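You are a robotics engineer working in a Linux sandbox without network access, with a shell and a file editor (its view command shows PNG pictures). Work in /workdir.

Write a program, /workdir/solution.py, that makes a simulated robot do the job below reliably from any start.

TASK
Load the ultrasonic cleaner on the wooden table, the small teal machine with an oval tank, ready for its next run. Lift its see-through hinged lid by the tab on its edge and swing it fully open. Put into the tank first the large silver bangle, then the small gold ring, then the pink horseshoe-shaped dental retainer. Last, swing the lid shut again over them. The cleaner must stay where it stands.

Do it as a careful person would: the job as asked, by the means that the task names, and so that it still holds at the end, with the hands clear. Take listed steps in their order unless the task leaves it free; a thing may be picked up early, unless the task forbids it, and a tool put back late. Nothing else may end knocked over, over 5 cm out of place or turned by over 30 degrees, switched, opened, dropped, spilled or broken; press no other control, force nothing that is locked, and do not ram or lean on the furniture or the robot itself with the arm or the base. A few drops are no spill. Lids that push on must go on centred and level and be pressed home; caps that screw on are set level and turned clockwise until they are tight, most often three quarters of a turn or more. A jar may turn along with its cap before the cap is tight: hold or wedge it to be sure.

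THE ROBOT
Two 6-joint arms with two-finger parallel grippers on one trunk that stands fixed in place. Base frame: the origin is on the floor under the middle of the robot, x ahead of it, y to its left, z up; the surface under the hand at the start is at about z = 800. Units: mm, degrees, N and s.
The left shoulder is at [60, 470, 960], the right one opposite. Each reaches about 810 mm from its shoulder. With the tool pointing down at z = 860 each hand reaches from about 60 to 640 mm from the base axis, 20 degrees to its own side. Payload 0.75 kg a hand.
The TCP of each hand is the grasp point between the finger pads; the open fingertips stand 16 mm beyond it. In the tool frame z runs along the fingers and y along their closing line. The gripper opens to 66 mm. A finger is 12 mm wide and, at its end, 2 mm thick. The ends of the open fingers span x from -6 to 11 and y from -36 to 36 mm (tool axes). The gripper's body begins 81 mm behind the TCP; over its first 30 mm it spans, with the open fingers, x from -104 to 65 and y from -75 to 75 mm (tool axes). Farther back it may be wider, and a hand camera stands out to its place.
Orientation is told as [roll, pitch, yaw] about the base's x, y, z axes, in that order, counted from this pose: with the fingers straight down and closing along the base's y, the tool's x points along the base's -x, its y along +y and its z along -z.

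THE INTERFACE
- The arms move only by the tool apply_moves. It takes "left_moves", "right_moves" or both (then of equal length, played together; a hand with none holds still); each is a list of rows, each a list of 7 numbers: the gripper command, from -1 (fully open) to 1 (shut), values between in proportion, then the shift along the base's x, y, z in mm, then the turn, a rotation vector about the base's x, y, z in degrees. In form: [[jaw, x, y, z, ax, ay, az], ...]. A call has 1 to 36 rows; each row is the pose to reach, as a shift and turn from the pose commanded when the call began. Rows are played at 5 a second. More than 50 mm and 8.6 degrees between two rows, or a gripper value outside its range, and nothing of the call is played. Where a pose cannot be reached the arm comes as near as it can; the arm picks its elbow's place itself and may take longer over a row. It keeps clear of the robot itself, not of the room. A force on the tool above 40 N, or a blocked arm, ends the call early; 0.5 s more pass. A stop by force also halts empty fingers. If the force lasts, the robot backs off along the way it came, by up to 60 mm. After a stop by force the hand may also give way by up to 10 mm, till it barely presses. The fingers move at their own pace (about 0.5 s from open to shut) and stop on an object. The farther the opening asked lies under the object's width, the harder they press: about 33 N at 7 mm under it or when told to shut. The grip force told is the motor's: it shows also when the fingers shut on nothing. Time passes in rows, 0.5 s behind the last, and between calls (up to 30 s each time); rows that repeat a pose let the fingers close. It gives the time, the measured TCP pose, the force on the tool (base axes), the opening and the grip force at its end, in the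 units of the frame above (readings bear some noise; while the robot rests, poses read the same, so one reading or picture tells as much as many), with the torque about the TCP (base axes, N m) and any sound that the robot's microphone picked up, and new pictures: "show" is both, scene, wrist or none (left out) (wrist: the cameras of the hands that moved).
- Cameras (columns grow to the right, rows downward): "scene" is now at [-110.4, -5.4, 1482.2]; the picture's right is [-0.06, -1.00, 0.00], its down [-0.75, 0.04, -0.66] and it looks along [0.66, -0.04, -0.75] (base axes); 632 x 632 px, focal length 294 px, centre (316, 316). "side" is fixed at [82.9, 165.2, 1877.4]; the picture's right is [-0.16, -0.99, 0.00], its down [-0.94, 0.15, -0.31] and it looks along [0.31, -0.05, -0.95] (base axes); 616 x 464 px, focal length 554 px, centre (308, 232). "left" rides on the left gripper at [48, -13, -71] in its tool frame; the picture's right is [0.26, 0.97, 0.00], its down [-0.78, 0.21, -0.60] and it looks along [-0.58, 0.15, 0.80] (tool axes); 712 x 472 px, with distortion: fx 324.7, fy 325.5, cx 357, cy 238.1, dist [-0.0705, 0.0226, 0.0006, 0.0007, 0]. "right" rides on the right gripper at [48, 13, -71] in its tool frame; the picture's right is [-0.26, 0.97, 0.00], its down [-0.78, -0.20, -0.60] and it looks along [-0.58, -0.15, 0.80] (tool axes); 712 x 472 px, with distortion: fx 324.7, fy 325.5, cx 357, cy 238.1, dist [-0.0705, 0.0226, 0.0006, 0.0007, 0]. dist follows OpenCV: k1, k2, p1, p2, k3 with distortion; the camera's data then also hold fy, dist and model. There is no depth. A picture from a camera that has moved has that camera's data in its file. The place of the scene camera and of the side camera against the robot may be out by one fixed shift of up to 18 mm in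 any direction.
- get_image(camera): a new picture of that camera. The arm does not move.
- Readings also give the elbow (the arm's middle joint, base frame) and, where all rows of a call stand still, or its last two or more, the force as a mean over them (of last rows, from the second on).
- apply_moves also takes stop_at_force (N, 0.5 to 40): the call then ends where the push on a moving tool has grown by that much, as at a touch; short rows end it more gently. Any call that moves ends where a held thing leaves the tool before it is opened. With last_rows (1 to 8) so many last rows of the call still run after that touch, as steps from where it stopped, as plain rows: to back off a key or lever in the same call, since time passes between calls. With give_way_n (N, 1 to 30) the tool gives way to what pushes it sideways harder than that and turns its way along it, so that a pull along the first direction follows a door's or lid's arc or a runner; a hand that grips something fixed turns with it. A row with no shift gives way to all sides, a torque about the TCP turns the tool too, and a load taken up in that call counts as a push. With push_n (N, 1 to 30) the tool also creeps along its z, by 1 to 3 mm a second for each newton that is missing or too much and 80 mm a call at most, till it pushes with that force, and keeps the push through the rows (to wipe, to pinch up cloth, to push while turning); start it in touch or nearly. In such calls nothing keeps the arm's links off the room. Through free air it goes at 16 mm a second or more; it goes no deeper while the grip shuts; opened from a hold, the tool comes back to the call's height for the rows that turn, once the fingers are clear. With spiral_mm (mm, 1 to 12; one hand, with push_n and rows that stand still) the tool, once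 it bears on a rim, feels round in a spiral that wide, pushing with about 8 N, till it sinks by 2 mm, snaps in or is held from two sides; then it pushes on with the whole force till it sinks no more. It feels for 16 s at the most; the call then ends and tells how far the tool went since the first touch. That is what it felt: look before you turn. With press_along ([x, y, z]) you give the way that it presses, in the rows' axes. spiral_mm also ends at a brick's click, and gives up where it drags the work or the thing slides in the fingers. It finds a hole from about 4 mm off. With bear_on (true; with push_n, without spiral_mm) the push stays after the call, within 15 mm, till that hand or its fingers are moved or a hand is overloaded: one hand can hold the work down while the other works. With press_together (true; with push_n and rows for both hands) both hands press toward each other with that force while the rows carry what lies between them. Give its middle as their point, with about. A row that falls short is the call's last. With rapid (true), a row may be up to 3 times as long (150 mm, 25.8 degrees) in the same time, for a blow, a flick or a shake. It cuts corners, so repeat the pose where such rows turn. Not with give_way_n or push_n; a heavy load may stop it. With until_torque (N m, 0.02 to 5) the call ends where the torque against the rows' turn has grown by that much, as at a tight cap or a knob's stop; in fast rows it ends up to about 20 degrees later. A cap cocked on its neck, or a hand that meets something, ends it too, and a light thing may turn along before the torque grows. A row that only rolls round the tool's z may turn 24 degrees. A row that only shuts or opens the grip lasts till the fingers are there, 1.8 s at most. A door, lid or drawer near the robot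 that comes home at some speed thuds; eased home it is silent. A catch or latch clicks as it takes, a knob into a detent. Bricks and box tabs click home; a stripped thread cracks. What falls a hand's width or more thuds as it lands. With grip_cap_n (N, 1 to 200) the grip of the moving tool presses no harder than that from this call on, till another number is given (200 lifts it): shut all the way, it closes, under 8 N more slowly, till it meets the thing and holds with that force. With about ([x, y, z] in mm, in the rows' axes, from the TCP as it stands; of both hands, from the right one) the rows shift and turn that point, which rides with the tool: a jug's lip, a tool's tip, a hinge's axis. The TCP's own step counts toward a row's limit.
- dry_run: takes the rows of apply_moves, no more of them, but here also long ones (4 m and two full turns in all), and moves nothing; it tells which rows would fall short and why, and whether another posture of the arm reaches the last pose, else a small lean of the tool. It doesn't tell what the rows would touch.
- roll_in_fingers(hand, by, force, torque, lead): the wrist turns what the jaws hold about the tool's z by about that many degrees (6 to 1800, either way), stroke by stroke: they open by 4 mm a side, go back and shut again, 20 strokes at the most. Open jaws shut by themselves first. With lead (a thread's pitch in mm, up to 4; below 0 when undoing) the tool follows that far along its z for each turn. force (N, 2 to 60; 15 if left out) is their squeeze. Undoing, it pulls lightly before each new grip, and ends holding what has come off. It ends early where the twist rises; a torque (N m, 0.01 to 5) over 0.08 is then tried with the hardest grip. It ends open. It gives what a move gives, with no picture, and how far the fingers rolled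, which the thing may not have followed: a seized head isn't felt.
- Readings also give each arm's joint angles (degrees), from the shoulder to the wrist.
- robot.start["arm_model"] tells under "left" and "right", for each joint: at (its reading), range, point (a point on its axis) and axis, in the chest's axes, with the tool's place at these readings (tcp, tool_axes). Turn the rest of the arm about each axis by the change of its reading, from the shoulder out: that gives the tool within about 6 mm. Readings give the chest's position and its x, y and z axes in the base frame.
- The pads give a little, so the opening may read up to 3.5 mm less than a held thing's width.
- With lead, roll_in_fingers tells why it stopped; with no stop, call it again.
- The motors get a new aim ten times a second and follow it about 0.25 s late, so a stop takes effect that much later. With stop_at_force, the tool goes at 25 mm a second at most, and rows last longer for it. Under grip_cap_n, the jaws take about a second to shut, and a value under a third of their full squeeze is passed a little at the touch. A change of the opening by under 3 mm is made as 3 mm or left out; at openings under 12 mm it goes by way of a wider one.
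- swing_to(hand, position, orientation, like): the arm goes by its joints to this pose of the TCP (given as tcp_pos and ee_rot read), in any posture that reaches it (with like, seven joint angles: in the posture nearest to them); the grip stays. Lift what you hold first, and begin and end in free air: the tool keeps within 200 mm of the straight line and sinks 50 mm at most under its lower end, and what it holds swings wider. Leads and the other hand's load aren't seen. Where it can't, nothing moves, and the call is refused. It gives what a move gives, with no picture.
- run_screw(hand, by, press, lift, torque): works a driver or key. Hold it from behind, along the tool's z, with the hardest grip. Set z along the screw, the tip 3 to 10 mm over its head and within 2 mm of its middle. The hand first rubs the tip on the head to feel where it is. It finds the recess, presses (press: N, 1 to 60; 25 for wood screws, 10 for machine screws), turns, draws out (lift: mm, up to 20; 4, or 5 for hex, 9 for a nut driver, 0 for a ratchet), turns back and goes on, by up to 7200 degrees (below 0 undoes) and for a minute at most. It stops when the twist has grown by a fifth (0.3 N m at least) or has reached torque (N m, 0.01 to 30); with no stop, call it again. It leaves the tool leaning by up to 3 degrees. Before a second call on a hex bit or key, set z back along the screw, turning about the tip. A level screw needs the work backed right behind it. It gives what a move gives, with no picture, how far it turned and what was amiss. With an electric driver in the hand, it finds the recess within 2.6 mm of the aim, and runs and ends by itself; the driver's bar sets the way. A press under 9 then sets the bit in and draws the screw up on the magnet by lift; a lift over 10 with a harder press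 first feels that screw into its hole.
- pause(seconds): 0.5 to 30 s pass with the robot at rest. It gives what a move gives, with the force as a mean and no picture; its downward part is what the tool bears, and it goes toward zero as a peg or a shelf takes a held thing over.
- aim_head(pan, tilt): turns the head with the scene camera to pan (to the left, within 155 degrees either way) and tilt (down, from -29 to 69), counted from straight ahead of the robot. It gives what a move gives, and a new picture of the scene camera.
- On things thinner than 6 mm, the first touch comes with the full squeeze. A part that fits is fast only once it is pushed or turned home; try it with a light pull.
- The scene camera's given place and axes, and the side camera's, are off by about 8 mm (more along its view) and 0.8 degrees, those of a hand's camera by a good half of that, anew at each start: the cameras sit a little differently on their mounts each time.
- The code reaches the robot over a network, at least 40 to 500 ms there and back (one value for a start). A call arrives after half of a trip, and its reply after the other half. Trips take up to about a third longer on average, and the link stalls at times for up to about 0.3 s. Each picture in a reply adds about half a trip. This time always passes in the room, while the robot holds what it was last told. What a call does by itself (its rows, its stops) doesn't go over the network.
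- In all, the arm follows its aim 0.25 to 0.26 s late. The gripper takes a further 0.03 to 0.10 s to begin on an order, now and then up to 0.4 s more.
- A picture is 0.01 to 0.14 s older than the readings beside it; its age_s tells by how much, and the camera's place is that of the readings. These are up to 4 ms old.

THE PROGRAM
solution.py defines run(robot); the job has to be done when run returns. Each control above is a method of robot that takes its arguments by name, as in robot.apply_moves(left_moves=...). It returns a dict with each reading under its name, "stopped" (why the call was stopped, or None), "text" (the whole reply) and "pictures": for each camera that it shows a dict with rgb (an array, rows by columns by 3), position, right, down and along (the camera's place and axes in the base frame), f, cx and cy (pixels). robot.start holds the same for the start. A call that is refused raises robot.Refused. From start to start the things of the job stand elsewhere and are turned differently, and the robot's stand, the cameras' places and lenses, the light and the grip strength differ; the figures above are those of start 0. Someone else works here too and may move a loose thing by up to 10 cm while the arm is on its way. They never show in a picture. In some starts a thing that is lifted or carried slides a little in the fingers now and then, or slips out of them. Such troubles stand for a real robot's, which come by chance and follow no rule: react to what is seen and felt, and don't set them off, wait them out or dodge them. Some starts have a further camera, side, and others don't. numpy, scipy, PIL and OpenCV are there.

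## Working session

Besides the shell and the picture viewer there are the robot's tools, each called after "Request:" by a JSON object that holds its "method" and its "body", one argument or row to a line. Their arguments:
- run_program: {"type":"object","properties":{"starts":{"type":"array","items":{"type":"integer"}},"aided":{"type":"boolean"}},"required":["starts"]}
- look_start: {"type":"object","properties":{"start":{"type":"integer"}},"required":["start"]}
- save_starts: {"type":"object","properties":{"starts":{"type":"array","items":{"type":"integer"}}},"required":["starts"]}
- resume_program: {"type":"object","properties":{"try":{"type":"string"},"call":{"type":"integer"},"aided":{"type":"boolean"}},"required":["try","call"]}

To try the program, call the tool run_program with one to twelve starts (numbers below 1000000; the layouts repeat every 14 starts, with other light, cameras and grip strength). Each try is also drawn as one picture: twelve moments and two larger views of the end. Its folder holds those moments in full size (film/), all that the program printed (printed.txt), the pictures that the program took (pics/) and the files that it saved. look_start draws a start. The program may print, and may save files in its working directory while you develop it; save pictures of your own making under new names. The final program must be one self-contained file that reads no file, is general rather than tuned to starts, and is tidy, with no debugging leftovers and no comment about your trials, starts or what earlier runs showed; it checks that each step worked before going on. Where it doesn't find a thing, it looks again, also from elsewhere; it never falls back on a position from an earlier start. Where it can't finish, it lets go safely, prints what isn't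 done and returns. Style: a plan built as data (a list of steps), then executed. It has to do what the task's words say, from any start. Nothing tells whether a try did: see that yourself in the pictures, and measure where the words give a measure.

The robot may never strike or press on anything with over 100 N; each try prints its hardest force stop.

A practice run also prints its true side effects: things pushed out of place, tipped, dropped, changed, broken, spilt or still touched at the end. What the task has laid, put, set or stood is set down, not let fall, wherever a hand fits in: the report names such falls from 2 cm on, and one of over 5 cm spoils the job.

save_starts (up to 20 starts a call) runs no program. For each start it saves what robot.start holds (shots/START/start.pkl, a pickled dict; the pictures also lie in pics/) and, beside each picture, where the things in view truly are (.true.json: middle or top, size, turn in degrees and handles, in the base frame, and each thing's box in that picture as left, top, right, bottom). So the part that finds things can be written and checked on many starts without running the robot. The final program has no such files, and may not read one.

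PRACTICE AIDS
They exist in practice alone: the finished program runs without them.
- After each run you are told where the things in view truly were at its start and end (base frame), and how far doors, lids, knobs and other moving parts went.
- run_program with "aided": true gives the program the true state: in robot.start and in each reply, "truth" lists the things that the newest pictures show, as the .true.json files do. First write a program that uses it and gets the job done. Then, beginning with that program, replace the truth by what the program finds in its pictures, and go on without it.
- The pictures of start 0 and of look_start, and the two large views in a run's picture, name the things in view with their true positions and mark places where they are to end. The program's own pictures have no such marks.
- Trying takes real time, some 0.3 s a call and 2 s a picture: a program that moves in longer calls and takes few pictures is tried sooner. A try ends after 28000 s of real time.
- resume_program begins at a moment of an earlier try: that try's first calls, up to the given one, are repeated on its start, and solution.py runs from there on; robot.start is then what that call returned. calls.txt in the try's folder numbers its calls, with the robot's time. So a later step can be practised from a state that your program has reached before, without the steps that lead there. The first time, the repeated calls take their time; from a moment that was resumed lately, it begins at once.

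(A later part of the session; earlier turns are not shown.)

```bash
cd /workdir && cat src/d_room.py src/d_things.py
```

```text
# ---------------------------------------------------------------- free space

TABLE = 800.0

# Boxes round the gripper's body and cameras, in the tool frame.
BODY = [([-30, -75, -100], [30, 75, -78]), ([-104, -25, -132], [-40, 25, -95]),
        ([30, -24, -95], [65, 24, -68]), ([-34, -34, -200], [34, 34, -105])]


def box_surface(low, high, spacing):
    points = np.stack(grid(*[np.linspace(a, b, int((b - a) / spacing) + 2) for a, b in zip(low, high)]), 1)
    return points[((points == low) | (points == high)).any(1)]


BODY_POINTS = np.concatenate([box_surface(low, high, 24) for low, high in BODY])


def finger_points(opening, up_to=FINGER[0][0]):
    """Points along the fingers' edges, from their roots up to a given z."""
    table = np.array(FINGER)[::-1]
    sections = [[z] + [np.interp(z, table[:, 0], column) for column in table.T[1:]]
                for z in np.linspace(table[0, 0], up_to, 9)]
    return np.concatenate([finger_corners(side, opening, sections) for side in (1, -1)])


def tips(opening):
    return np.concatenate([finger_corners(side, opening, [FINGER[0], (9.0, -5, 9, 1, 5)]) for side in (1, -1)])


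def beyond(*gaps):
    """Signed distance from a body that is the overlap of slabs, given the distances from each."""
    gaps = np.stack(np.broadcast_arrays(*gaps))
    return np.sqrt((np.maximum(gaps, 0) ** 2).sum(0)) + np.minimum(gaps.max(0), 0)


def box_gap(p, low, high):
    return beyond(*[np.maximum(low[k] - p[..., k], p[..., k] - high[k]) for k in range(3)])


def oval_gap(p, radii):
    x, y = p[..., 0] - TANK_MIDDLE[0], p[..., 1] - TANK_MIDDLE[1] + 1e-6
    k = np.hypot(x / radii[0], y / radii[1])
    return (k - 1) * k / np.hypot(x / radii[0] ** 2, y / radii[1] ** 2)


def cleaner_gap(p, lid):
    """Distance of points in the cleaner's frame from all of it but the tank's floor, with the lid at an angle."""
    z = p[..., 2]
    base = box_gap(p, [-94, -85, 0], [94, 86, BASE_TOP + 7])
    tank = beyond(oval_gap(p, TANK_OUTER), z - TANK_RIM)
    hollow = oval_gap(p, TANK_INNER)
    p = apply(inv(lid_pose(lid)), p)
    cover = beyond(oval_gap(p, TANK_OUTER), np.abs(p[..., 2] - 114) - 3)
    tab = box_gap(p, [-16, -58, 112], [16, -40, 117])
    return np.minimum(np.maximum(np.minimum(base, tank), -hollow), np.minimum(cover, tab))


def tool_axes(bearing, pitch, spin=0):
    """Fingers leaning by pitch toward a bearing; without spin the hand's camera looks that way too."""
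    return about(2, bearing) @ about(1, -np.asarray(pitch, float)) @ about(2, spin) @ TOOL_DOWN


def holding(R, place, point=FINGERTIP):
    """Tool poses with axes R that bring a point of the tool to a place."""
    return pose(R, place - R @ np.asarray(point, float))


def backed(T, distance):
    return T @ pose(p=np.multiply.outer(distance, -UP))


def raised(T, height):
    return pose(p=np.multiply.outer(height, UP)) @ T


def short(value, wanted):
    return np.maximum(wanted - value, 0)


def strain(room):
    """The cost of having this many degrees left in the tightest joint."""
    return 1.5 * short(room, 10) + 30 * short(room, 0)


def squeeze(gap):
    """The cost of passing a thing this closely."""
    return short(gap, 18) + 4 * short(gap, 8) + 30 * short(gap, 3)


def cheapest(cost, ranges, random, count=1500, rounds=6):
    """The cheapest parameters within their ranges and their cost, by sampling ever closer round the best ones."""
    low, high = np.array(ranges, float).T
    x = random.uniform(low, high, (2 * count, len(low)))
    for share in np.linspace(0, 1, rounds + 1):
        costs = cost(x.T)
        order = np.argsort(costs)
        best = x[order[:int(80 * 0.06 ** share)]]
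        steps = random.normal(size=(count // 3, len(low))) * (high - low) * 0.08 * 0.12 ** share
        steps *= random.random(steps.shape) < 0.6
        x = np.clip(np.concatenate([best, best[random.integers(len(best), size=len(steps))] + steps]), low, high)
    return best[0], costs[order[0]]


# ---------------------------------------------------------------- what is known of the scene

class Scene:
    """The cleaner's pose, its lid's angle and the arms' joint offsets, kept up to date by a Kalman filter."""

    OFFSET_DOUBT = np.array([0.5, 0.7, 0.7, 1.5, 1.5, 2.5])

    def __init__(self, arms):
        self.arms = arms
        self.cleaner, self.lid, self.sure = None, 0.0, False
        self.doubt = np.diag(np.r_[np.zeros(7), self.OFFSET_DOUBT, self.OFFSET_DOUBT] ** 2)
        self.last_motors = [arm.motors for arm in arms]
        self.lying, self.loaded = {}, {}
        self.dark_spots = np.zeros((0, 3))

    def contents(self):
        """Points, in the cleaner's frame, along the things in the tank."""
        return np.concatenate([np.zeros((0, 3))] + [apply(T, thing.wire) for thing, T in self.loaded.items()])

    def clutter(self, thing):
        """Points of all else that lies on the table."""
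        others = [apply(T, other.wire) for other, T in self.lying.items() if other is not thing]
        return np.concatenate(others + [self.dark_spots])

    def set_cleaner(self, place, yaw):
        self.cleaner = pose(about(2, yaw), [place[0], place[1], TABLE])
        self.doubt[:6], self.doubt[:, :6] = 0, 0
        self.doubt[:6, :6] = np.diag(np.array([30, 30, 2, 1.5, 1.5, 15]) ** 2)

    def loosen(self, mm, lid=0):
        """Allow for the cleaner and its lid having been moved."""
        self.doubt[:7, :7] += np.diag(np.r_[mm * np.array([1, 1, 0.1, 0.05, 0.05, 0.7]), lid] ** 2)

    def correct(self, arm, residuals, noise):
        """Take in a measurement: residuals(cleaner's pose, lid's angle, tool's pose) is zero but for this noise."""
        k = self.arms.index(arm)
        own = np.arange(6) + 7 + 6 * k
        travel = min(norm(arm.motors - self.last_motors[k]), 60)
        self.doubt[own, own] += 0.03 ** 2 + 0.0006 * travel
        self.last_motors[k] = arm.motors
        centre = apply(self.cleaner, CLEANER_MIDDLE)

        def f(x):
            return residuals(nudge(x[:6], centre) @ self.cleaner, self.lid + x[6], arm.forward(arm.joints + x[own]))

        x = np.zeros(19)
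        for _ in range(3):
            r = f(x)
            J = np.stack([(f(x + 0.02 * e) - r) / 0.02 for e in np.eye(19)], 1)
            gain = self.doubt @ J.T @ inv(J @ self.doubt @ J.T + noise)
            x = gain @ (J @ x - r)
        self.doubt -= gain @ J @ self.doubt
        self.cleaner, self.lid = nudge(x[:6], centre) @ self.cleaner, np.clip(self.lid + x[6], 0, LID_OPEN)
        for other, change in zip(self.arms, x[7:].reshape(2, 6)):
            other.offsets = other.offsets + change

    def take_sighting(self, arm, sighting):
        def residuals(cleaner, lid, tool):
            T = inv(tool @ arm.mount) @ cleaner
            return np.r_[apply(T, CLEANER_MIDDLE) - apply(sighting.pose, CLEANER_MIDDLE),
                         turn_vector(T[:3, :3] @ sighting.pose[:3, :3].T), lid - sighting.angle]

        surprise = residuals(self.cleaner, self.lid, arm.pose)
        moved = norm(surprise[:3]) + 2 * norm(surprise[3:6])
        self.loosen(moved * (moved > (20 if arm.measured else 60)),
                    surprise[6] * (sighting.certain and abs(surprise[6]) > 5))
        noise = np.array([0.4] * 3 + [0.25] * 3 + [0.25 if sighting.shows_lid else 6.0])
        self.correct(arm, residuals, sighting.doubt + np.diag(noise ** 2))

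    def take_touch(self, arm):
        """Take in that the arm's fingertips rest on the table."""
        corners = tips(arm.width)
        self.correct(arm, lambda _, __, tool: apply(tool, corners)[:, 2].min(keepdims=True) - TABLE, np.eye(1) * 0.7)

    def gap(self, points, lid=None, floor=TABLE):
        """Distance of points from the table, the robot's own plate and the cleaner."""
        gap = np.minimum(points[..., 2] - floor, np.maximum(points[..., 0] - 200, points[..., 2] - TABLE - 60))
        if self.cleaner is None:
            return gap
        return np.minimum(gap, cleaner_gap(apply(inv(self.cleaner), points), self.lid if lid is None else lid))

    def clearance(self, arm, q, points, lid=None, floor=TABLE):
        """For each set of joint angles, the least distance of the arm and these tool points from anything."""
        elbow, wrist, T = arm.links(q)
        forearm = elbow[..., None, :] + np.linspace(0, 1, 7)[:, None] * (wrist - elbow)[..., None, :]
        return np.minimum(self.gap(apply(T, points), lid, floor).min(-1), self.gap(forearm, lid).min(-1) - 50)


# ---------------------------------------------------------------- the things to load

class Thing:
    """A flat ring or arc, taken by its wall. Its frame lies under the arc's centre; an open arc bulges toward y."""

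    def __init__(self, name, radii, span, wall, colourful, cue):
        """cue: how much a spot looks like the thing, given how much lighter, bluer and greener it is than around."""
        self.name, self.radii, self.span, self.wall = name, np.array(radii), span, wall
        self.colourful, self.cue = colourful, cue
        self.small = radii[0] < 15
        self.least_tilt = 26 * self.small
        self.opening = min(wall + 22, 1.75 * radii[0])
        self.grip_range = (0, 360) if span == 360 else (40, span - 40)
        self.wire, self.outward = self.arc(np.linspace(0, span, 12 if self.small else 24, endpoint=span < 360))
        self.underside = self.wire * [1, 1, 0]
        self.middle = self.wire.mean(0)

    def arc(self, angle):
        """Points along the middle of the wall, and the outward directions there."""
        unit = np.stack([np.cos(np.radians(angle)), np.sin(np.radians(angle)), 0 * angle], -1)
        outward = unit / np.r_[self.radii, 1]
        return unit * np.r_[self.radii, 0] + self.wall / 2 * UP, outward / norm(outward, axis=-1, keepdims=True)

    def grasp(self, angle, flip, pitch):
        """Tool poses in the thing's frame that close across the wall, the fingertips on the table."""
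        place, outward = self.arc(angle)
        R = tool_axes(heading(outward) + np.where(flip > 0, 90, -90), pitch)
        toward_low_corner = np.sign(pitch) * np.clip(0.18 * (np.abs(pitch) - 12), 0, 5)
        T = holding(R, place) @ pose(p=np.multiply.outer(toward_low_corner, [-1, 0, 0]))
        return raised(T, -apply(T, finger_corners(1, 0, FINGER[:1]))[..., 2].min(-1))


def more(value):
    return np.maximum(value, 0)


BANGLE = Thing("silver bangle", (28.3, 28.3), 360, 7.0, 0.25,
               lambda light, blue, green: more(blue) + 0.5 * np.abs(light))
RING = Thing("gold ring", (9.2, 9.2), 360, 4.0, 0.5,
             lambda light, blue, green: more(0.6 * more(-light) - blue))
RETAINER = Thing("dental retainer", (24.5, 28.0), 180, 10.0, 0.75,
                 lambda light, blue, green: 1.5 * more(-green))
THINGS = (BANGLE, RING, RETAINER)
RELEASE_PLAY = 11.0


class TopView:
    """A picture laid flat, at 1 mm a pixel, on the xy plane of a frame, with its colours against their surroundings."""

    def __init__(self, view, frame, reach, allowed=None):
        self.frame, self.reach = frame, reach
        steps = np.arange(-reach, reach + 1.0)
        self.points = apply(frame, np.stack([*np.meshgrid(steps, steps), np.zeros((len(steps),) * 2)], -1))
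        seen = apply(inv(view.pose), self.points)
        pixels = view.pixels(seen)
        self.valid = view.inside(pixels, 3) & (seen[..., 2] > 30) & (view.sample(view.hidden, pixels) == 0)
        if allowed is not None:
            self.valid &= allowed(self.points)
        r, g, b = np.moveaxis(np.log(view.sample(view.rgb, pixels).clip(0) + 25), -1, 0)
        self.colours = np.stack([(r + g + b) / 3 - 4.5, b - r, g - (r + b) / 2], -1)
        weight = self.valid[..., None] + np.float32(1e-6)
        mean = cv2.blur(self.colours * weight, (41, 41)) / cv2.blur(weight, (41, 41))[..., None]
        filled = np.where(self.valid[..., None], self.colours, mean)
        around = cv2.medianBlur((128.5 + 100 * filled).clip(0, 255).astype(np.uint8), 41)
        self.contrast = (self.colours - (around - 128.0) / 100) * self.valid[..., None]
        dy, dx = np.gradient(cv2.GaussianBlur(filled.astype(np.float32), (0, 0), 0.6), axis=(0, 1))
        inner = cv2.erode(self.valid.astype(np.uint8), np.ones((5, 5), np.uint8))
        energy, along, across = [cv2.GaussianBlur(product.sum(-1) * inner, (0, 0), 1.3)
                                 for product in (dx * dx + dy * dy, dx * dx - dy * dy, 2 * dx * dy)]
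        grain = 3 * np.median(energy[inner > 0]) + 1e-6 if inner.any() else 1
        self.edges = np.stack([along, across], -1) / (energy + grain)[..., None]

    def match(self, thing, cue, x, y, yaw):
        """For each placing of a thing, how well its wall stands out in colour and how well the edges run along it."""
        T = pose(about(2, yaw), np.stack([x, y, 0 * x], -1) + self.reach)
        across = np.array([-0.5, -0.3, 0, 0.3, 0.5]) * thing.wall + [-2.5, 0, 0, 0, 2.5]
        pixels = apply(T, (thing.wire[:, None] + across[:, None] * thing.outward[:, None]).reshape(-1, 3))[..., :2]
        samples = View.sample(np.dstack([cue, self.valid, self.edges]).astype(np.float32), pixels)
        value, valid, cosine, sine = np.moveaxis(samples.reshape(len(x), -1, 5, 4), -1, 0)
        ridge = value[..., 1:4].mean(-1) - value[..., [0, 4]].max(-1)
        double = 2 * np.radians(heading(thing.outward) + yaw[:, None])
        edge = cosine[..., 1:4].mean(-1) * np.cos(double) + sine[..., 1:4].mean(-1) * np.sin(double)
        valid = valid[..., 1:4].min(-1)
        score = thing.colourful * ridge / (np.abs(ridge) + 0.06) + (1 - thing.colourful) * edge
        score = np.sort(score * valid + 0.25 * (1 - valid), 1)
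        return 0.6 * score.mean(1) + 0.4 * score[:, :score.shape[1] // 2].mean(1)

    def find(self, thing, random, tries=5):
        """The most likely pose of a thing whose wall's middle lies in this plane, and its score from 0 to 1."""
        cue = cv2.GaussianBlur(thing.cue(*np.moveaxis(self.contrast, -1, 0)).astype(np.float32), (0, 0), 0.7)
        size = int(thing.radii.max() + thing.wall + 4)
        y, x = np.mgrid[-size:size + 1, -size:size + 1]
        off, double = np.abs(np.hypot(x, y) - thing.radii.mean()) - thing.wall / 2, 2 * np.arctan2(y, x)
        wall, beside = [(mask / mask.sum()) for mask in (off < 0, (off > 1) & (off < 5))]
        layers = [(2 * thing.colourful * cue / (cue + 0.15), wall - beside),
                  ((1 - thing.colourful) * self.edges[..., 0], wall * np.cos(double)),
                  ((1 - thing.colourful) * self.edges[..., 1], wall * np.sin(double))]
        rough = sum(cv2.filter2D(image, -1, kernel, borderType=cv2.BORDER_CONSTANT) for image, kernel in layers)
        found = []
        for _ in range(tries):
            peak = cv2.minMaxLoc(rough)[3]
            cv2.circle(rough, peak, 10, -1, -1)
            play = (3, 0) if thing.span == 360 else (7, 180)
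            ranges = [(p - self.reach - play[0], p - self.reach + play[0]) for p in peak] + [(-play[1], play[1])]
            found.append(cheapest(lambda x: -self.match(thing, cue, *x), ranges, random, 100 + 3 * play[1], 4))
        (x, y, yaw), cost = min(found, key=lambda f: f[1])
        return self.frame @ pose(about(2, yaw), [x, y, -thing.wall / 2]), -cost

    def dark_spots(self):
        """Places far darker than the wood."""
        light, valid = self.colours[::3, ::3, 0], self.valid[::3, ::3]
        return self.points[::3, ::3][valid & (light < np.median(light[valid]) - 0.75)]


def table_view(view, thing, centre, reach):
    def on_table(p):
        return (p[..., 0] > 240) & (np.abs(p[..., 1]) < 400)

    return TopView(view, pose(p=[centre[0], centre[1], TABLE + thing.wall / 2]), reach, on_table)


def tank_view(view, thing, cleaner):
    eye = apply(inv(cleaner), view.pose[:3, 3])

    def through_mouth(p):
        p = apply(inv(cleaner), p)
        at_rim = p + (eye - p) * (TANK_RIM - p[..., 2:]) / (eye[2] - p[..., 2:])
        return (oval_gap(p, TANK_INNER) < 2) & (oval_gap(at_rim, TANK_INNER) < -2)

    return TopView(view, cleaner @ pose(p=[*TANK_MIDDLE, TANK_FLOOR + thing.wall / 2]), 95, through_mouth)


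def cleaner_places(view):
    """Places on the table with a blue patch of the cleaner's size, the likeliest first."""
    top = TopView(view, pose(p=[500, 0, TABLE + 70]), 447)
    blue = cv2.resize(top.colours[..., 1].astype(np.float32), None, fx=0.2, fy=0.2, interpolation=cv2.INTER_AREA)
    points = top.points[2::5, 2::5]
    off = np.abs(points[..., :2] - [500, 0])
    blue = np.clip(blue - np.median(blue[(off < [180, 120]).all(-1)]) - 0.1, 0, 0.3)
    radius = 5 * np.hypot(*np.mgrid[-32:33, -32:33])
    patch, around = [mask / mask.sum() for mask in (radius < 95, (radius > 125) & (radius < 160))]
    score = np.where((off < [260, 320]).all(-1), cv2.filter2D(blue, -1, patch - around), -1)
    for _ in range(3):
        peak = cv2.minMaxLoc(score)[3]
        cv2.circle(score, peak, 30, -1, -1)
        yield np.r_[points[peak[1], peak[0], :2], TABLE]
```

```bash
cd /workdir && cat src/e_plan.py src/g_run.py
```

```text
# ---------------------------------------------------------------- choosing poses

TAB_PINCH = np.array([0.0, -53.5, 114.5])
PAD_POINT = np.array([2.5, 0.0, 11.5])
TAB_STYLES = [(-85, 75), (-1.2, 0.8), (-1, 1), (-8, 8)]
SET_STYLES = [(-200, 200), (-45, 45), (-30, 30), (-65, 65), (-38, 38), (0, 8)]
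LOOK_STYLES = [(-70, 70), (-20, 55), (-150, 150)]
TOO_DEAR = 500


def plan_distance(points, others):
    """For each point, how far the nearest of the others is when seen from above."""
    if not len(others):
        return np.full(points.shape[:-1], 1e3)
    return cKDTree(others[:, :2]).query(points[..., :2])[0]


def sameness(q, others, radius):
    """The cost of joint angles being like others that have been tried."""
    return sum((0.8 * short(norm(q - other, axis=-1), radius) for other in others), np.zeros(q.shape[:-1]))


def way_cost(scene, arm, poses, points, lid=None, floor=TABLE + 35):
    """Cost of rows of tool poses, each row one way: by the joints' room and by the clearance."""
    q = arm.inverse(poses)
    cost = strain(arm.room(q).min(1)) + 3 * short(40, np.abs(np.diff(q, axis=1)).max((1, 2)))
    cost += sameness(q, arm.shunned, 45).max(1)
    near = cost < 300
    cost[~near] += 2000
    if near.any():
        cost[near] += squeeze(scene.clearance(arm, q[near], points, lid, floor).min(1))
    return cost


class Stroke:
    """Ways to pinch the tab by its sides and carry it from one angle of the lid to another, the pads as a pivot."""

    def __init__(self, arm, start, end, style):
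        """style: the tool's pitch at the start, its change for each degree of the lid, its flip and its roll."""
        self.arm, self.start, self.end = arm, start, end
        self.first, self.rate, self.flip, self.roll = [np.asarray(a)[..., None] for a in style]
        self.lean = np.minimum(self.pitch(start) + start, self.pitch(end) + end)
        self.pinch = TAB_PINCH - np.clip(-0.1 * self.lean, 0, 5)[..., None] * [0, 1, 0]

    def pitch(self, angles):
        return self.first + self.rate * (angles - self.start)

    def poses(self, angles, back=0, outward=0):
        """Tool poses in the cleaner's frame; back takes them along the fingers, outward away from the hinge."""
        angles = np.atleast_1d(angles)
        R = about(0, self.pitch(angles)) @ about(1, self.roll) @ about(2, np.where(self.flip > 0, 90, -90)) @ TOOL_DOWN
        outward = outward + back * np.clip((30 - self.pitch(angles) - angles) / 100, 0, 0.6)
        place = lid_pose(angles) @ pose(p=self.pinch - outward[..., None] * [0, 1, 0])
        return holding(R, place[..., :3, 3], PAD_POINT + back * UP)

    def cost(self, scene):
        angles = np.linspace(self.start, self.end, 6)
        poses = scene.cleaner @ np.concatenate([self.poses(self.start, 45), self.poses(angles),
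                                                self.poses(self.end, 45)], 1)
        points = np.concatenate([BODY_POINTS, finger_points(JAW_OPEN, -20)])
        cost = way_cost(scene, self.arm, poses, points, np.r_[self.start, angles, self.end])
        elbow = self.arm.inverse(poses[:, 1:-1])[..., 2].min(1)
        steepest = np.abs(self.pitch(angles) + 10).max(1)
        cost += 1.2 * short(elbow, 54) + 6 * short(elbow, 42) + 0.4 * short(45, steepest) + 2 * short(75, steepest)
        pivot = np.abs((self.rate + 1) * (self.end - self.start))
        return cost + (0.2 * pivot + 3 * np.abs(self.roll) + 0.7 * short(self.lean, -5) + 3 * short(self.lean, -25))[:, 0]


def plan_stroke(scene, goal, random):
    """The next stroke toward an angle of the lid: the whole way, or part of it where a fresh grip is easier."""
    def best(start, end):
        options = [(*cheapest(lambda style: Stroke(arm, start, end, style).cost(scene), TAB_STYLES, random, 300), arm)
                   for arm in scene.arms]
        style, cost, arm = min(options, key=lambda option: option[1])
        return Stroke(arm, start, end, style), cost

    stroke, cost = best(scene.lid, goal)
    for middle in (35, 60):
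        if cost > 55 and abs(middle - scene.lid) > 15 and (middle - scene.lid) * (goal - middle) > 0:
            (part, first_cost), (_, second_cost) = best(scene.lid, middle), best(middle, goal)
            if first_cost + second_cost + 25 < cost:
                stroke, cost = part, first_cost + second_cost + 25
    if cost > TOO_DEAR:
        raise Trouble("the lid's tab is out of reach")
    return stroke


def pick_cost(scene, arm, thing, grasps):
    """Cost of tool poses that take a thing from where it lies."""
    opening, clutter = thing.opening, scene.clutter(thing)
    poses = np.stack([backed(grasps, 70), grasps, raised(grasps, 45)], 1)
    cost = way_cost(scene, arm, poses, np.concatenate([BODY_POINTS, finger_points(opening)]), floor=0)
    cost += 1.5 * short(apply(grasps, BODY_POINTS)[..., 2].min(1), TABLE + 55)
    cost += 4 * short(plan_distance(apply(grasps, tips(opening)), clutter).min(1), 14)
    flare = np.concatenate([finger_corners(side, opening, FINGER[1:2]) for side in (1, -1)])
    cost += 2 * short(plan_distance(apply(grasps, flare), scene.dark_spots).min(1), 14)
    toward_edge = norm((apply(grasps, tips(opening)) - scene.cleaner[:3, 3])[..., :2], axis=-1).max(1)
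    cost += 0.5 * short(norm((apply(scene.lying[thing], thing.middle) - scene.cleaner[:3, 3])[:2]), toward_edge)
    tilt = np.degrees(np.arccos(np.clip(-grasps[:, 2, 2], -1, 1)))
    return cost + 0.5 * tilt + 6 * short(tilt, thing.least_tilt)


def set_poses(scene, arm, thing, held, bearing, pitch, roll, x, y, height):
    """Tool poses in the cleaner's frame that set a held thing down in the tank, on whatever lies there."""
    outward = heading(-apply(inv(scene.cleaner), arm.shoulder))
    R = about(2, outward + bearing) @ about(1, -pitch) @ about(0, roll) @ TOOL_DOWN
    middle = apply(held, thing.middle)
    T = pose(R, np.stack([x, y + TANK_MIDDLE[1], 0 * x], -1) - (R @ middle[..., None])[..., 0])
    low = np.concatenate([apply(T @ held, thing.underside), apply(T, tips(thing.wall + RELEASE_PLAY))], -2)
    distance = plan_distance(low, scene.contents()) - thing.wall / 2
    support = TANK_FLOOR + 9 * np.clip((5 - distance) / 2, 0, 1)
    return raised(T, (support - low[..., 2]).max(-1) + height), distance.min(-1)


def set_cost(scene, arm, thing, held, style):
    """Cost of ways to set a held thing down, low and leaving room for what comes after it."""
    T, distance = set_poses(scene, arm, thing, held, *style)
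    poses = scene.cleaner @ backed(T[:, None], np.array([0, 30, 60, 100.0]))
    cost = way_cost(scene, arm, poses, np.concatenate([BODY_POINTS, finger_points(thing.wall + RELEASE_PLAY)]))
    load = apply(backed(T[:, None], np.array([0, 30, 60.0])) @ held.reshape(-1, 1, 4, 4), thing.underside)
    cost += squeeze(cleaner_gap(load, scene.lid).min((1, 2)) - thing.wall / 2)
    fall = load[:, 0, :, 2].mean(1) - TANK_FLOOR
    cost += 3 * fall + 5 * short(8, fall) + 2 * short(distance, 12)
    if thing is not THINGS[-1]:
        ends = np.array([[-44.0, TANK_MIDDLE[1], 0], [44.0, TANK_MIDDLE[1], 0]])
        free = norm((load[:, 0, :, None] - ends)[..., :2], axis=-1).min(1)
        cost += 0.8 * short(np.minimum(free, plan_distance(ends, scene.contents())).max(1), 46)
    return cost + 0.2 * np.hypot(style[1], style[2])


def plan_pick(scene, thing, random):
    """The arm and the grasp, in the thing's frame, that suit both taking it and setting it down; and how to set it."""
    place, options = scene.lying[thing], []
    ranges = [thing.grip_range, (-1, 1), (-45, 45), SET_STYLES[0], (-20, 20), *SET_STYLES[2:]]

    def set_style(x):
        return x[3:] + np.multiply.outer([0, 1, 0, 0, 0, 0], x[2])

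    for arm in scene.arms:
        def cost(x):
            grasps = thing.grasp(*x[:3])
            total = pick_cost(scene, arm, thing, place @ grasps)
            near = total < 400
            total[~near] += 4000
            if near.any():
                total[near] += set_cost(scene, arm, thing, inv(grasps[near]), set_style(x[:, near]))
            return total

        if norm((place[:3, 3] - arm.shoulder)[:2]) < 760:
            options.append((*cheapest(cost, ranges, random, 1500, 14), arm))
    x, least, arm = min(options, key=lambda option: option[1], default=(None, np.inf, None))
    if least > TOO_DEAR:
        raise Trouble("the %s is out of reach" % thing.name)
    return arm, thing.grasp(*x[:3]), set_style(x)


def plan_set(scene, arm, style, random):
    """The best way to set down what an arm holds, given one that was foreseen."""
    def cost(x):
        return set_cost(scene, arm, arm.load, arm.held, x)

    options = [(style, cost(style[:, None])[0]), cheapest(cost, SET_STYLES, random, 900, 10)]
    style, least = min(options, key=lambda option: option[1])
    if least > TOO_DEAR:
        raise Trouble("the tank is out of reach")
    return set_poses(scene, arm, arm.load, arm.held, *style)[0]


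def outline(arm):
    """Points on the hand and on what it holds, in the tool frame."""
    load = [apply(arm.held, arm.load.underside)] if arm.load else []
    return np.concatenate([BODY_POINTS, finger_points(arm.width), *load])


def plan_look(scene, arm, target, distance, tried, random):
    """Joint angles at which the hand's camera looks down on a place, from another side than those tried."""
    sight = turn([5.5 * arm.sign, -16 - 5 * arm.width / JAW_OPEN, 0]) @ UP
    outward, points = heading(target - arm.shoulder), outline(arm)

    def joints(x):
        R = tool_axes(outward + x[0], x[1], x[2])
        return arm.inverse(holding(R, target, [48, 13 * arm.sign, -71] + distance * sight)), R @ sight

    def cost(x):
        q, ray = joints(x)
        slant = np.degrees(np.arccos(-ray[:, 2]))
        total = strain(arm.room(q)) + squeeze(scene.clearance(arm, q, points, floor=TABLE + 35) - 15)
        line = target - ray[:, None] * np.linspace(50, distance, 12)[:, None]
        total += 1.5 * short(scene.gap(line, floor=0).min(1), 45) + sameness(q, tried, 80)
        return total + 0.5 * np.abs(slant - 25) + 2 * short(50, slant) + 0.1 * np.abs(q[:, 3:] - [0, 70, 0]).sum(1)

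    q = joints(cheapest(cost, LOOK_STYLES, random, 200, 3)[0])[0]
    if arm.room(q) < -1:
        raise Trouble("the %s hand cannot look there" % arm.side)
    return q


def plan_travel(scene, arm, goal, random):
    """Rows of joint angles along the shortest clear way, by a third posture; slower with a load."""
    start, points = arm.joints, outline(arm)
    t = np.linspace(0, 1, 15)[:, None]

    def clearance(q):
        return scene.clearance(arm, q, points, floor=TABLE + 35)

    spread = random.normal(size=(600, 1, 6)) * np.linspace(0, 1, 600)[:, None, None] * [15, 25, 25, 20, 25, 20]
    vias = np.clip((start + goal) / 2 + spread, JOINT_LOW, JOINT_HIGH)
    ways = np.concatenate([start + (vias - start) * t, vias + (goal - vias) * t[1:]], 1)
    length = norm(spread[:, 0], axis=1)
    if arm.load:
        length += norm(np.diff(apply(arm.forward(ways), FINGERTIP), axis=1), axis=2).sum(1)
    ends, share = clearance(np.array([start, goal])) - 2, np.arange(29) / 20
    needs = [np.minimum(wanted, np.minimum(ends[0] + wanted * share, ends[1] + wanted * share[::-1]))
             for wanted in (30, 18, 10)]
    via = next((vias[k, 0] for need in needs for k in np.argsort(length) if (clearance(ways[k]) >= need).all()), None)
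    if via is None:
        raise Trouble("there is no clear way for the %s arm" % arm.side)
    row = 28 if arm.load else 55
    return np.concatenate([paced(start, via, row), paced(via, goal, row)])


def paced(start, goal, row):
    """Rows between joint angles, of about this length; shorter near a straight elbow, where speed reads as force."""
    row = min(row, max(min(start[2], goal[2]) - 10, 18))
    n = int(np.abs(goal - start) @ [11, 10, 8, 4, 4, 2] / row) + 1
    return start + (goal - start) * np.r_[[[0.35 / n]], easing(n)]


# ---------------------------------------------------------------- the plan

# Each step: what it achieves, its method, the method's arguments, and how often it may be tried.
PLAN = [
    ("find the cleaner", Worker.find_cleaner, (), 3),
    ("swing the lid fully open", Worker.swing_lid, (LID_OPEN, 4.0), 4),
    ("put the silver bangle into the tank", Worker.load, (BANGLE,), 8),
    ("put the gold ring into the tank", Worker.load, (RING,), 8),
    ("put the dental retainer into the tank", Worker.load, (RETAINER,), 8),
    ("swing the lid shut", Worker.swing_lid, (0.0, 1.5), 4),
    ("take the hands clear", Worker.clear_hands, (), 3),
]


def attempt(worker, method, arguments=()):
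    """Try a method of the worker once. Tells whether it worked."""
    try:
        method(worker, *arguments)
    except (Trouble, worker.robot.Refused) as trouble:
        print("Trouble:", trouble)
        return False
    return True


def run(robot):
    worker = Worker(robot)
    for index, (name, method, arguments, tries) in enumerate(PLAN):
        for _ in range(tries):
            if attempt(worker, method, arguments):
                break
            attempt(worker, Worker.recover)
        else:
            attempt(worker, Worker.put_back)
            attempt(worker, Worker.clear_hands)
            print("Not done:", "; ".join(step[0] for step in PLAN[index:]))
            return
        print("Done:", name)
        for arm in worker.arms:
            arm.shunned.clear()
```

```bash
cd /workdir && cat src/f_hand.py
```

```text
# ---------------------------------------------------------------- the work

PARKED = np.array([0.0, -20, 90, 0, 105, 0])
SEARCH_PLACES = [np.array([x, y, TABLE]) for x in (380, 580) for y in (-200, 200, 0)]
FOUND, FOUND_IN_TANK, FOUND_AGAIN = 0.45, 0.4, 0.36


class Worker:
    def __init__(self, robot):
        self.robot = robot
        self.arms = [Arm(robot, side) for side in ("left", "right")]
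        self.scene = Scene(self.arms)
        self.random = np.random.default_rng(0)
        self.hints = {}
        self.source = self.set_style = None

    # Moving

    @staticmethod
    def move(arm, path):
        if not arm.follow(path):
            raise Trouble("the %s arm was stopped on its way" % arm.side)

    def travel(self, arm, goal):
        self.move(arm, plan_travel(self.scene, arm, goal, self.random))

    def go(self, arm, target, step, within):
        if arm.reach(target, step, within) > 2.7 * within:
            raise Trouble("the %s hand did not get to its place" % arm.side)

    def withdraw(self, arm):
        """Take a hand that is close to something straight out into free air."""
        start, points = arm.pose, outline(arm)

        def merit(way):
            return np.minimum(self.scene.clearance(arm, way, points), 25).mean() - 3 * short(arm.room(way).min(), 0)

        if self.scene.clearance(arm, arm.joints, points) < 20:
            ends = backed(start, 80), raised(start, 80), raised(backed(start, 40), 40)
            arm.follow(max((arm.line(T, 8) for T in ends), key=merit))

    def park(self, arm):
        if np.abs(arm.joints - PARKED).max() > 8:
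            self.travel(arm, PARKED)

    def use(self, arm):
        """Park the other arm; measure a new arm's joint offsets against the cleaner; settle any doubt about that."""
        self.park(self.arms[1 - self.arms.index(arm)])
        if not arm.measured:
            self.inspect(arm, looks=2, lid_matters=False)
            arm.measured = True
        if not self.scene.sure:
            self.inspect(arm)

    def nearest_arm(self, place):
        return min(self.arms, key=lambda arm: norm(place - arm.shoulder))

    # Looking

    def survey(self):
        """A picture of the table from the head, with both arms out of the way."""
        for arm in self.arms:
            self.park(arm)
        return View(self.robot.aim_head(pan=0, tilt=48)["pictures"]["scene"])

    def picture(self, arm):
        arm.play([arm.command], show="wrist")
        view = View(arm.reply["pictures"][arm.side])
        if arm.mount_share < 0.9 and arm.width > JAW_OPEN - 3:
            mount, share = fit_mount([view], arm.width, inv(arm.reading) @ view.pose)
            if share >= arm.mount_share:
                arm.mount, arm.mount_share = mount, share
        view.pose = arm.pose @ arm.mount
        hide_fingers(view, arm.mount, arm.width)
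        return view

    def look(self, arm, target, distance, tried):
        """A picture of a place from a side that is not among those tried."""
        tried.append(plan_look(self.scene, arm, target, distance, tried, self.random))
        self.travel(arm, tried[-1])
        return self.picture(arm)

    def sight_cleaner(self, arm, view):
        """Correct the scene by a picture of the cleaner from close by. Tells whether it was where it was expected."""
        seen = sight_near(view, self.scene.cleaner, self.scene.lid)
        good = seen.share > 0.52 and seen.count > 40
        if good:
            self.scene.take_sighting(arm, seen)
            view.pose = arm.pose @ arm.mount
        return good

    def take_aim(self, arm):
        if not self.sight_cleaner(arm, self.picture(arm)):
            self.withdraw(arm)
            self.inspect(arm)
            raise Trouble("the cleaner did not look as expected")

    def inspect(self, arm, looks=1, lid_matters=True):
        """Look the cleaner over from a distance so many times; a look that leaves the lid in doubt counts half."""
        scene, tried = self.scene, []
        scene.sure = False
        for _ in range(looks + 3):
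            middle = apply(scene.cleaner, CLEANER_MIDDLE + scene.lid * np.array([0, 0.3, 0.55]))
            seen = sight_anyhow(self.look(arm, middle, 260 + 0.4 * scene.lid, tried), scene.cleaner, scene.lid)
            if seen.plausible:
                scene.take_sighting(arm, seen)
                looks -= 0.5 if lid_matters and not seen.certain else 1
            if looks <= 0:
                scene.sure = True
                return
        raise Trouble("the cleaner and its lid were not seen clearly")

    def guess_place(self, view, thing):
        """Where a picture from the head suggests that a thing lies."""
        hide_cleaner(view, self.scene.cleaner, self.scene.lid)
        return apply(table_view(view, thing, (520, 0), 340).find(thing, self.random)[0], thing.middle)

    def spot(self, view, thing, centre, reach):
        """Look for a thing on the table round a place, and note where it lies. Tells whether it was seen."""
        scene = self.scene
        hide_cleaner(view, scene.cleaner, scene.lid)
        top = table_view(view, thing, centre, reach)
        T, score = top.find(thing, self.random)
        if score < (FOUND_AGAIN if norm((apply(T, thing.middle) - self.hints[thing])[:2]) < 25 else FOUND):
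            return False
        if thing.span == 360:
            T[:3, :3] = np.eye(3)
        scene.lying[thing], self.hints[thing] = T, apply(T, thing.middle)
        if reach > 150:
            dark = top.dark_spots()
            scene.dark_spots = dark[plan_distance(dark, apply(T, thing.wire)) > thing.wall + 4]
        return True

    def spot_in_tank(self, arm, view, thing):
        scene = self.scene
        self.sight_cleaner(arm, view)
        T, score = tank_view(view, thing, scene.cleaner).find(thing, self.random)
        if score >= FOUND_IN_TANK:
            scene.loaded[thing] = inv(scene.cleaner) @ T
        return thing in scene.loaded

    def look_in_tank(self, arm, thing, looks):
        target, tried = apply(self.scene.cleaner, np.r_[TANK_MIDDLE, TANK_FLOOR]), []
        return any(self.spot_in_tank(arm, self.look(arm, target, 240, tried), thing) for _ in range(looks))

    def look_on_table(self, thing, place, looks=1):
        arm, tried = self.nearest_arm(place), []
        self.use(arm)
        return any(self.spot(self.look(arm, place, 280, tried), thing, place, 200) for _ in range(looks))

    def find(self, thing):
        """Look where the thing was last seen, where the head sees it, in the tank, and then all over the table."""
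        self.scene.lying.pop(thing, None)
        if self.look_on_table(thing, self.hints[thing]):
            return
        if self.look_on_table(thing, self.guess_place(self.survey(), thing)):
            return
        arm = self.nearest_arm(self.scene.cleaner[:3, 3])
        self.use(arm)
        if self.look_in_tank(arm, thing, 2):
            return
        if not any(self.look_on_table(thing, place, 2) for place in SEARCH_PLACES):
            raise Trouble("the %s was not found" % thing.name)

    # The steps of the job

    def find_cleaner(self):
        scene = self.scene
        for arm in self.arms:
            arm.anchor()
            arm.open(JAW_OPEN)
        overview = self.survey()
        for place in cleaner_places(overview):
            arm, tried = self.nearest_arm(place), []
            self.park(self.arms[1 - self.arms.index(arm)])
            scene.set_cleaner(place, 0)
            for _ in range(2):
                view = self.look(arm, place + CLEANER_MIDDLE, 290, tried)
                seen = search_cleaner(view, place, scene.lid)
                if seen.share > 0.65 and seen.count > 100:
                    T = view.pose @ seen.pose
                    scene.set_cleaner(T[:3, 3], heading(T[:3, 0]))
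                    scene.take_sighting(arm, seen)
                    self.use(arm)
                    self.hints = {thing: self.guess_place(overview, thing) for thing in THINGS}
                    return
        raise Trouble("the cleaner was not found")

    def swing_lid(self, goal, tolerance):
        """Carry the lid by its tab to an angle, stroke by stroke, until it is seen there."""
        if not self.scene.sure:
            self.use(self.nearest_arm(self.scene.cleaner[:3, 3]))
        for _ in range(4):
            if abs(self.scene.lid - goal) < tolerance:
                return
            stroke = plan_stroke(self.scene, goal, self.random)
            self.pinch_tab(stroke)
            try:
                self.carry_tab(stroke)
            finally:
                self.leave_tab(stroke)
            self.inspect(stroke.arm)
        raise Trouble("the lid stands at %.0f degrees" % self.scene.lid)

    def pinch_tab(self, stroke):
        scene, arm = self.scene, stroke.arm

        def at_tab(back):
            return scene.cleaner @ stroke.poses(scene.lid, back)[0]

        self.use(arm)
        arm.open(JAW_OPEN)
        self.travel(arm, arm.inverse(at_tab(45)))
        self.take_aim(arm)
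        self.go(arm, at_tab(18), 10, 3.5)
        self.take_aim(arm)
        for allowed in (3.2, 3.8, 5.5):
            self.go(arm, at_tab(0), 6, 1.7)
            if abs(arm.grip(22) - TAB_WIDTH) < 4 and norm(arm.miss(at_tab(0))) < allowed:
                return
            arm.open(JAW_OPEN)
        raise Trouble("the fingers did not close on the lid's tab")

    def carry_tab(self, stroke):
        """Follow the tab's arc in short steps, each from where the pads have got to.

        Near the top they bear down on the lid a little, since a pull there would lift and drag the cleaner."""
        scene, arm = self.scene, stroke.arm

        def pads():
            return apply(inv(scene.cleaner) @ arm.pose, PAD_POINT)

        def elevation(point):
            return np.degrees(np.arctan2(point[2] - HINGE[2], HINGE[1] - point[1]))

        stroke.pinch = apply(inv(lid_pose(scene.lid)), pads())
        end = {0: -1.5, LID_OPEN: LID_OPEN + 1}.get(stroke.end, stroke.end)
        stops = np.linspace(scene.lid, stroke.end, int(abs(stroke.end - scene.lid) / 10) + 2)
        for stop in [*stops[1:], end]:
            angles = np.linspace(scene.lid, stop, 5)[1:]
            stretch = norm((pads() - HINGE)[1:]) - norm((stroke.pinch - HINGE)[1:])
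            outward = np.clip((angles - 60) / 25, 0, 1) * np.clip(stretch - 4, -8, -2)
            arm.lag_doubt[:, 0, 0] += 0.15 ** 2
            moved = arm.follow(arm.inverse(scene.cleaner @ stroke.poses(angles, outward=outward)), learn=stop < 68)
            scene.lid = float(np.clip(elevation(pads()) - elevation(stroke.pinch), 0, LID_OPEN))
            if not moved or abs(arm.width - TAB_WIDTH) > 4:
                arm.shunned.append(arm.joints)
                return

    def leave_tab(self, stroke):
        scene, arm = self.scene, stroke.arm
        arm.ease()
        arm.open(JAW_OPEN)
        scene.loosen(2, lid=3)
        scene.sure = False
        here, lifted, away = [scene.cleaner @ stroke.poses(scene.lid, *off)[0] for off in ((0, 0), (0, 9), (45, 9))]
        lifted, away = [pose(p=(T - here)[:3, 3]) @ arm.pose for T in (lifted, away)]
        arm.follow(np.concatenate([arm.line(lifted, 5), arm.line(away, 8, lifted)]))

    def load(self, thing):
        """Put a thing into the tank, and see that it lies there."""
        arm = next((arm for arm in self.arms if arm.load), None)
        if arm is None and thing not in self.scene.loaded:
            self.swing_lid(LID_OPEN, 12.0)
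            self.find(thing)
            if thing in self.scene.lying:
                arm = self.pick(thing)
        if arm:
            self.set_down(arm)
            self.check_tank(arm, thing)

    def pick(self, thing):
        scene = self.scene
        arm, grasp, self.set_style = plan_pick(scene, thing, self.random)
        planned = scene.lying[thing]

        def look_again(reach):
            if not self.spot(self.picture(arm), thing, self.hints[thing], reach):
                raise Trouble("the %s is no longer where it was" % thing.name)
            if np.abs(apply(scene.lying[thing], thing.wire) - apply(planned, thing.wire)).max() > 20:
                raise Trouble("the %s has been moved" % thing.name)
            return scene.lying[thing] @ grasp

        self.use(arm)
        arm.open(thing.opening)
        self.travel(arm, arm.inverse(backed(planned @ grasp, 70)))
        self.go(arm, backed(look_again(130), 25), 10, 3.5)
        target = look_again(60)
        for too_high in (2.5, 4.0, 8.0, 12.0):
            on_table = self.touch_down(arm, target) < too_high
            if on_table:
                scene.take_touch(arm)
            if self.spot(self.picture(arm), thing, self.hints[thing], 60):
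                target = scene.lying[thing] @ grasp
            miss = np.abs(arm.miss(target) @ arm.pose[:3, :3])
            if on_table and (miss < ([3.5, 4.5, 4] if thing.small else [6, 6, 5])).all():
                break
            arm.follow(arm.line(raised(arm.pose, 12), 6))
        else:
            raise Trouble("the fingers did not get round the %s" % thing.name)
        if not 0.4 * thing.wall < arm.grip(20) < thing.wall + 4.5:
            raise Trouble("the fingers did not close on the %s" % thing.name)
        arm.load, arm.held, self.source = thing, inv(grasp), target
        del scene.lying[thing]
        arm.follow(arm.line(raised(arm.pose, 45), 8))
        self.check_load(arm)
        return arm

    def touch_down(self, arm, grasp):
        """Lower the fingertips in steps until they sink no more. Gives how far above the pose they rest."""
        self.go(arm, raised(grasp, 8), 6, 1.7)
        heights = [np.inf, np.inf]
        for depth in np.arange(-4, 20, 2.5):
            moved = arm.follow(arm.inverse(raised(grasp, -depth)), learn=False)
            heights.append(-arm.miss(grasp)[2])
            if not moved or (heights[-1] + depth > 3.5 and heights[-3] - heights[-1] < 2):
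                arm.ease()
                return -arm.miss(grasp)[2]
        raise Trouble("the table was not felt")

    def check_load(self, arm):
        """Note a thing that has left the fingers, with where to look for it."""
        thing = arm.load
        if thing and arm.width < 0.4 * thing.wall:
            self.hints[thing] = np.r_[apply(arm.pose @ arm.held, thing.middle)[:2], TABLE]
            arm.load = None
            raise Trouble("the %s slipped out of the fingers" % thing.name)

    def set_down(self, arm):
        scene = self.scene
        self.use(arm)
        if scene.lid < LID_OPEN - 20:
            self.put_back()
            raise Trouble("the lid is not open")
        T = plan_set(scene, arm, self.set_style, self.random)
        self.travel(arm, arm.inverse(backed(scene.cleaner @ T, 100)))
        self.take_aim(arm)
        self.go(arm, backed(scene.cleaner @ T, 60), 10, 3.5)
        self.take_aim(arm)
        self.lower(arm, scene.cleaner @ T)
        arm.follow(arm.line(backed(scene.cleaner @ T, 100), 8))

    def lower(self, arm, target):
        """Bring what the hand holds down to a pose, and let go of it there."""
        for aside, above in ((4, 3), (6, 4), (10, 8), (12, 12)):
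            self.move(arm, arm.line(raised(target, 1), 7))
            self.check_load(arm)
            miss = arm.miss(target)
            if norm(miss[:2]) < aside and -miss[2] < above:
                return arm.open(arm.load.wall + RELEASE_PLAY)
        raise Trouble("the %s did not get down to its place" % arm.load.name)

    def check_tank(self, arm, thing):
        if not self.spot_in_tank(arm, self.picture(arm), thing):
            arm.open(JAW_OPEN)
            if not self.look_in_tank(arm, thing, 4):
                raise Trouble("the %s is not seen in the tank" % thing.name)

    def clear_hands(self):
        for arm in self.arms:
            self.withdraw(arm)
            self.park(arm)
            arm.open(JAW_OPEN)

    # After trouble

    def recover(self):
        """Get the hands into free air, remembering the postures in which it went wrong."""
        self.scene.sure = False
        for arm in self.arms:
            try:
                self.check_load(arm)
            except Trouble as trouble:
                print(trouble)
            if np.abs(arm.joints - PARKED).max() > 8:
                arm.shunned.append(arm.joints)
            if not arm.load and arm.opening == 0:
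                arm.open(min(arm.width + 12, JAW_OPEN))
            self.withdraw(arm)
            if not arm.load:
                arm.open(JAW_OPEN)

    def put_back(self):
        """Set a thing that is still held down where it was taken."""
        for arm in self.arms:
            if arm.load:
                self.travel(arm, arm.inverse(raised(self.source, 45)))
                self.lower(arm, self.source)
```

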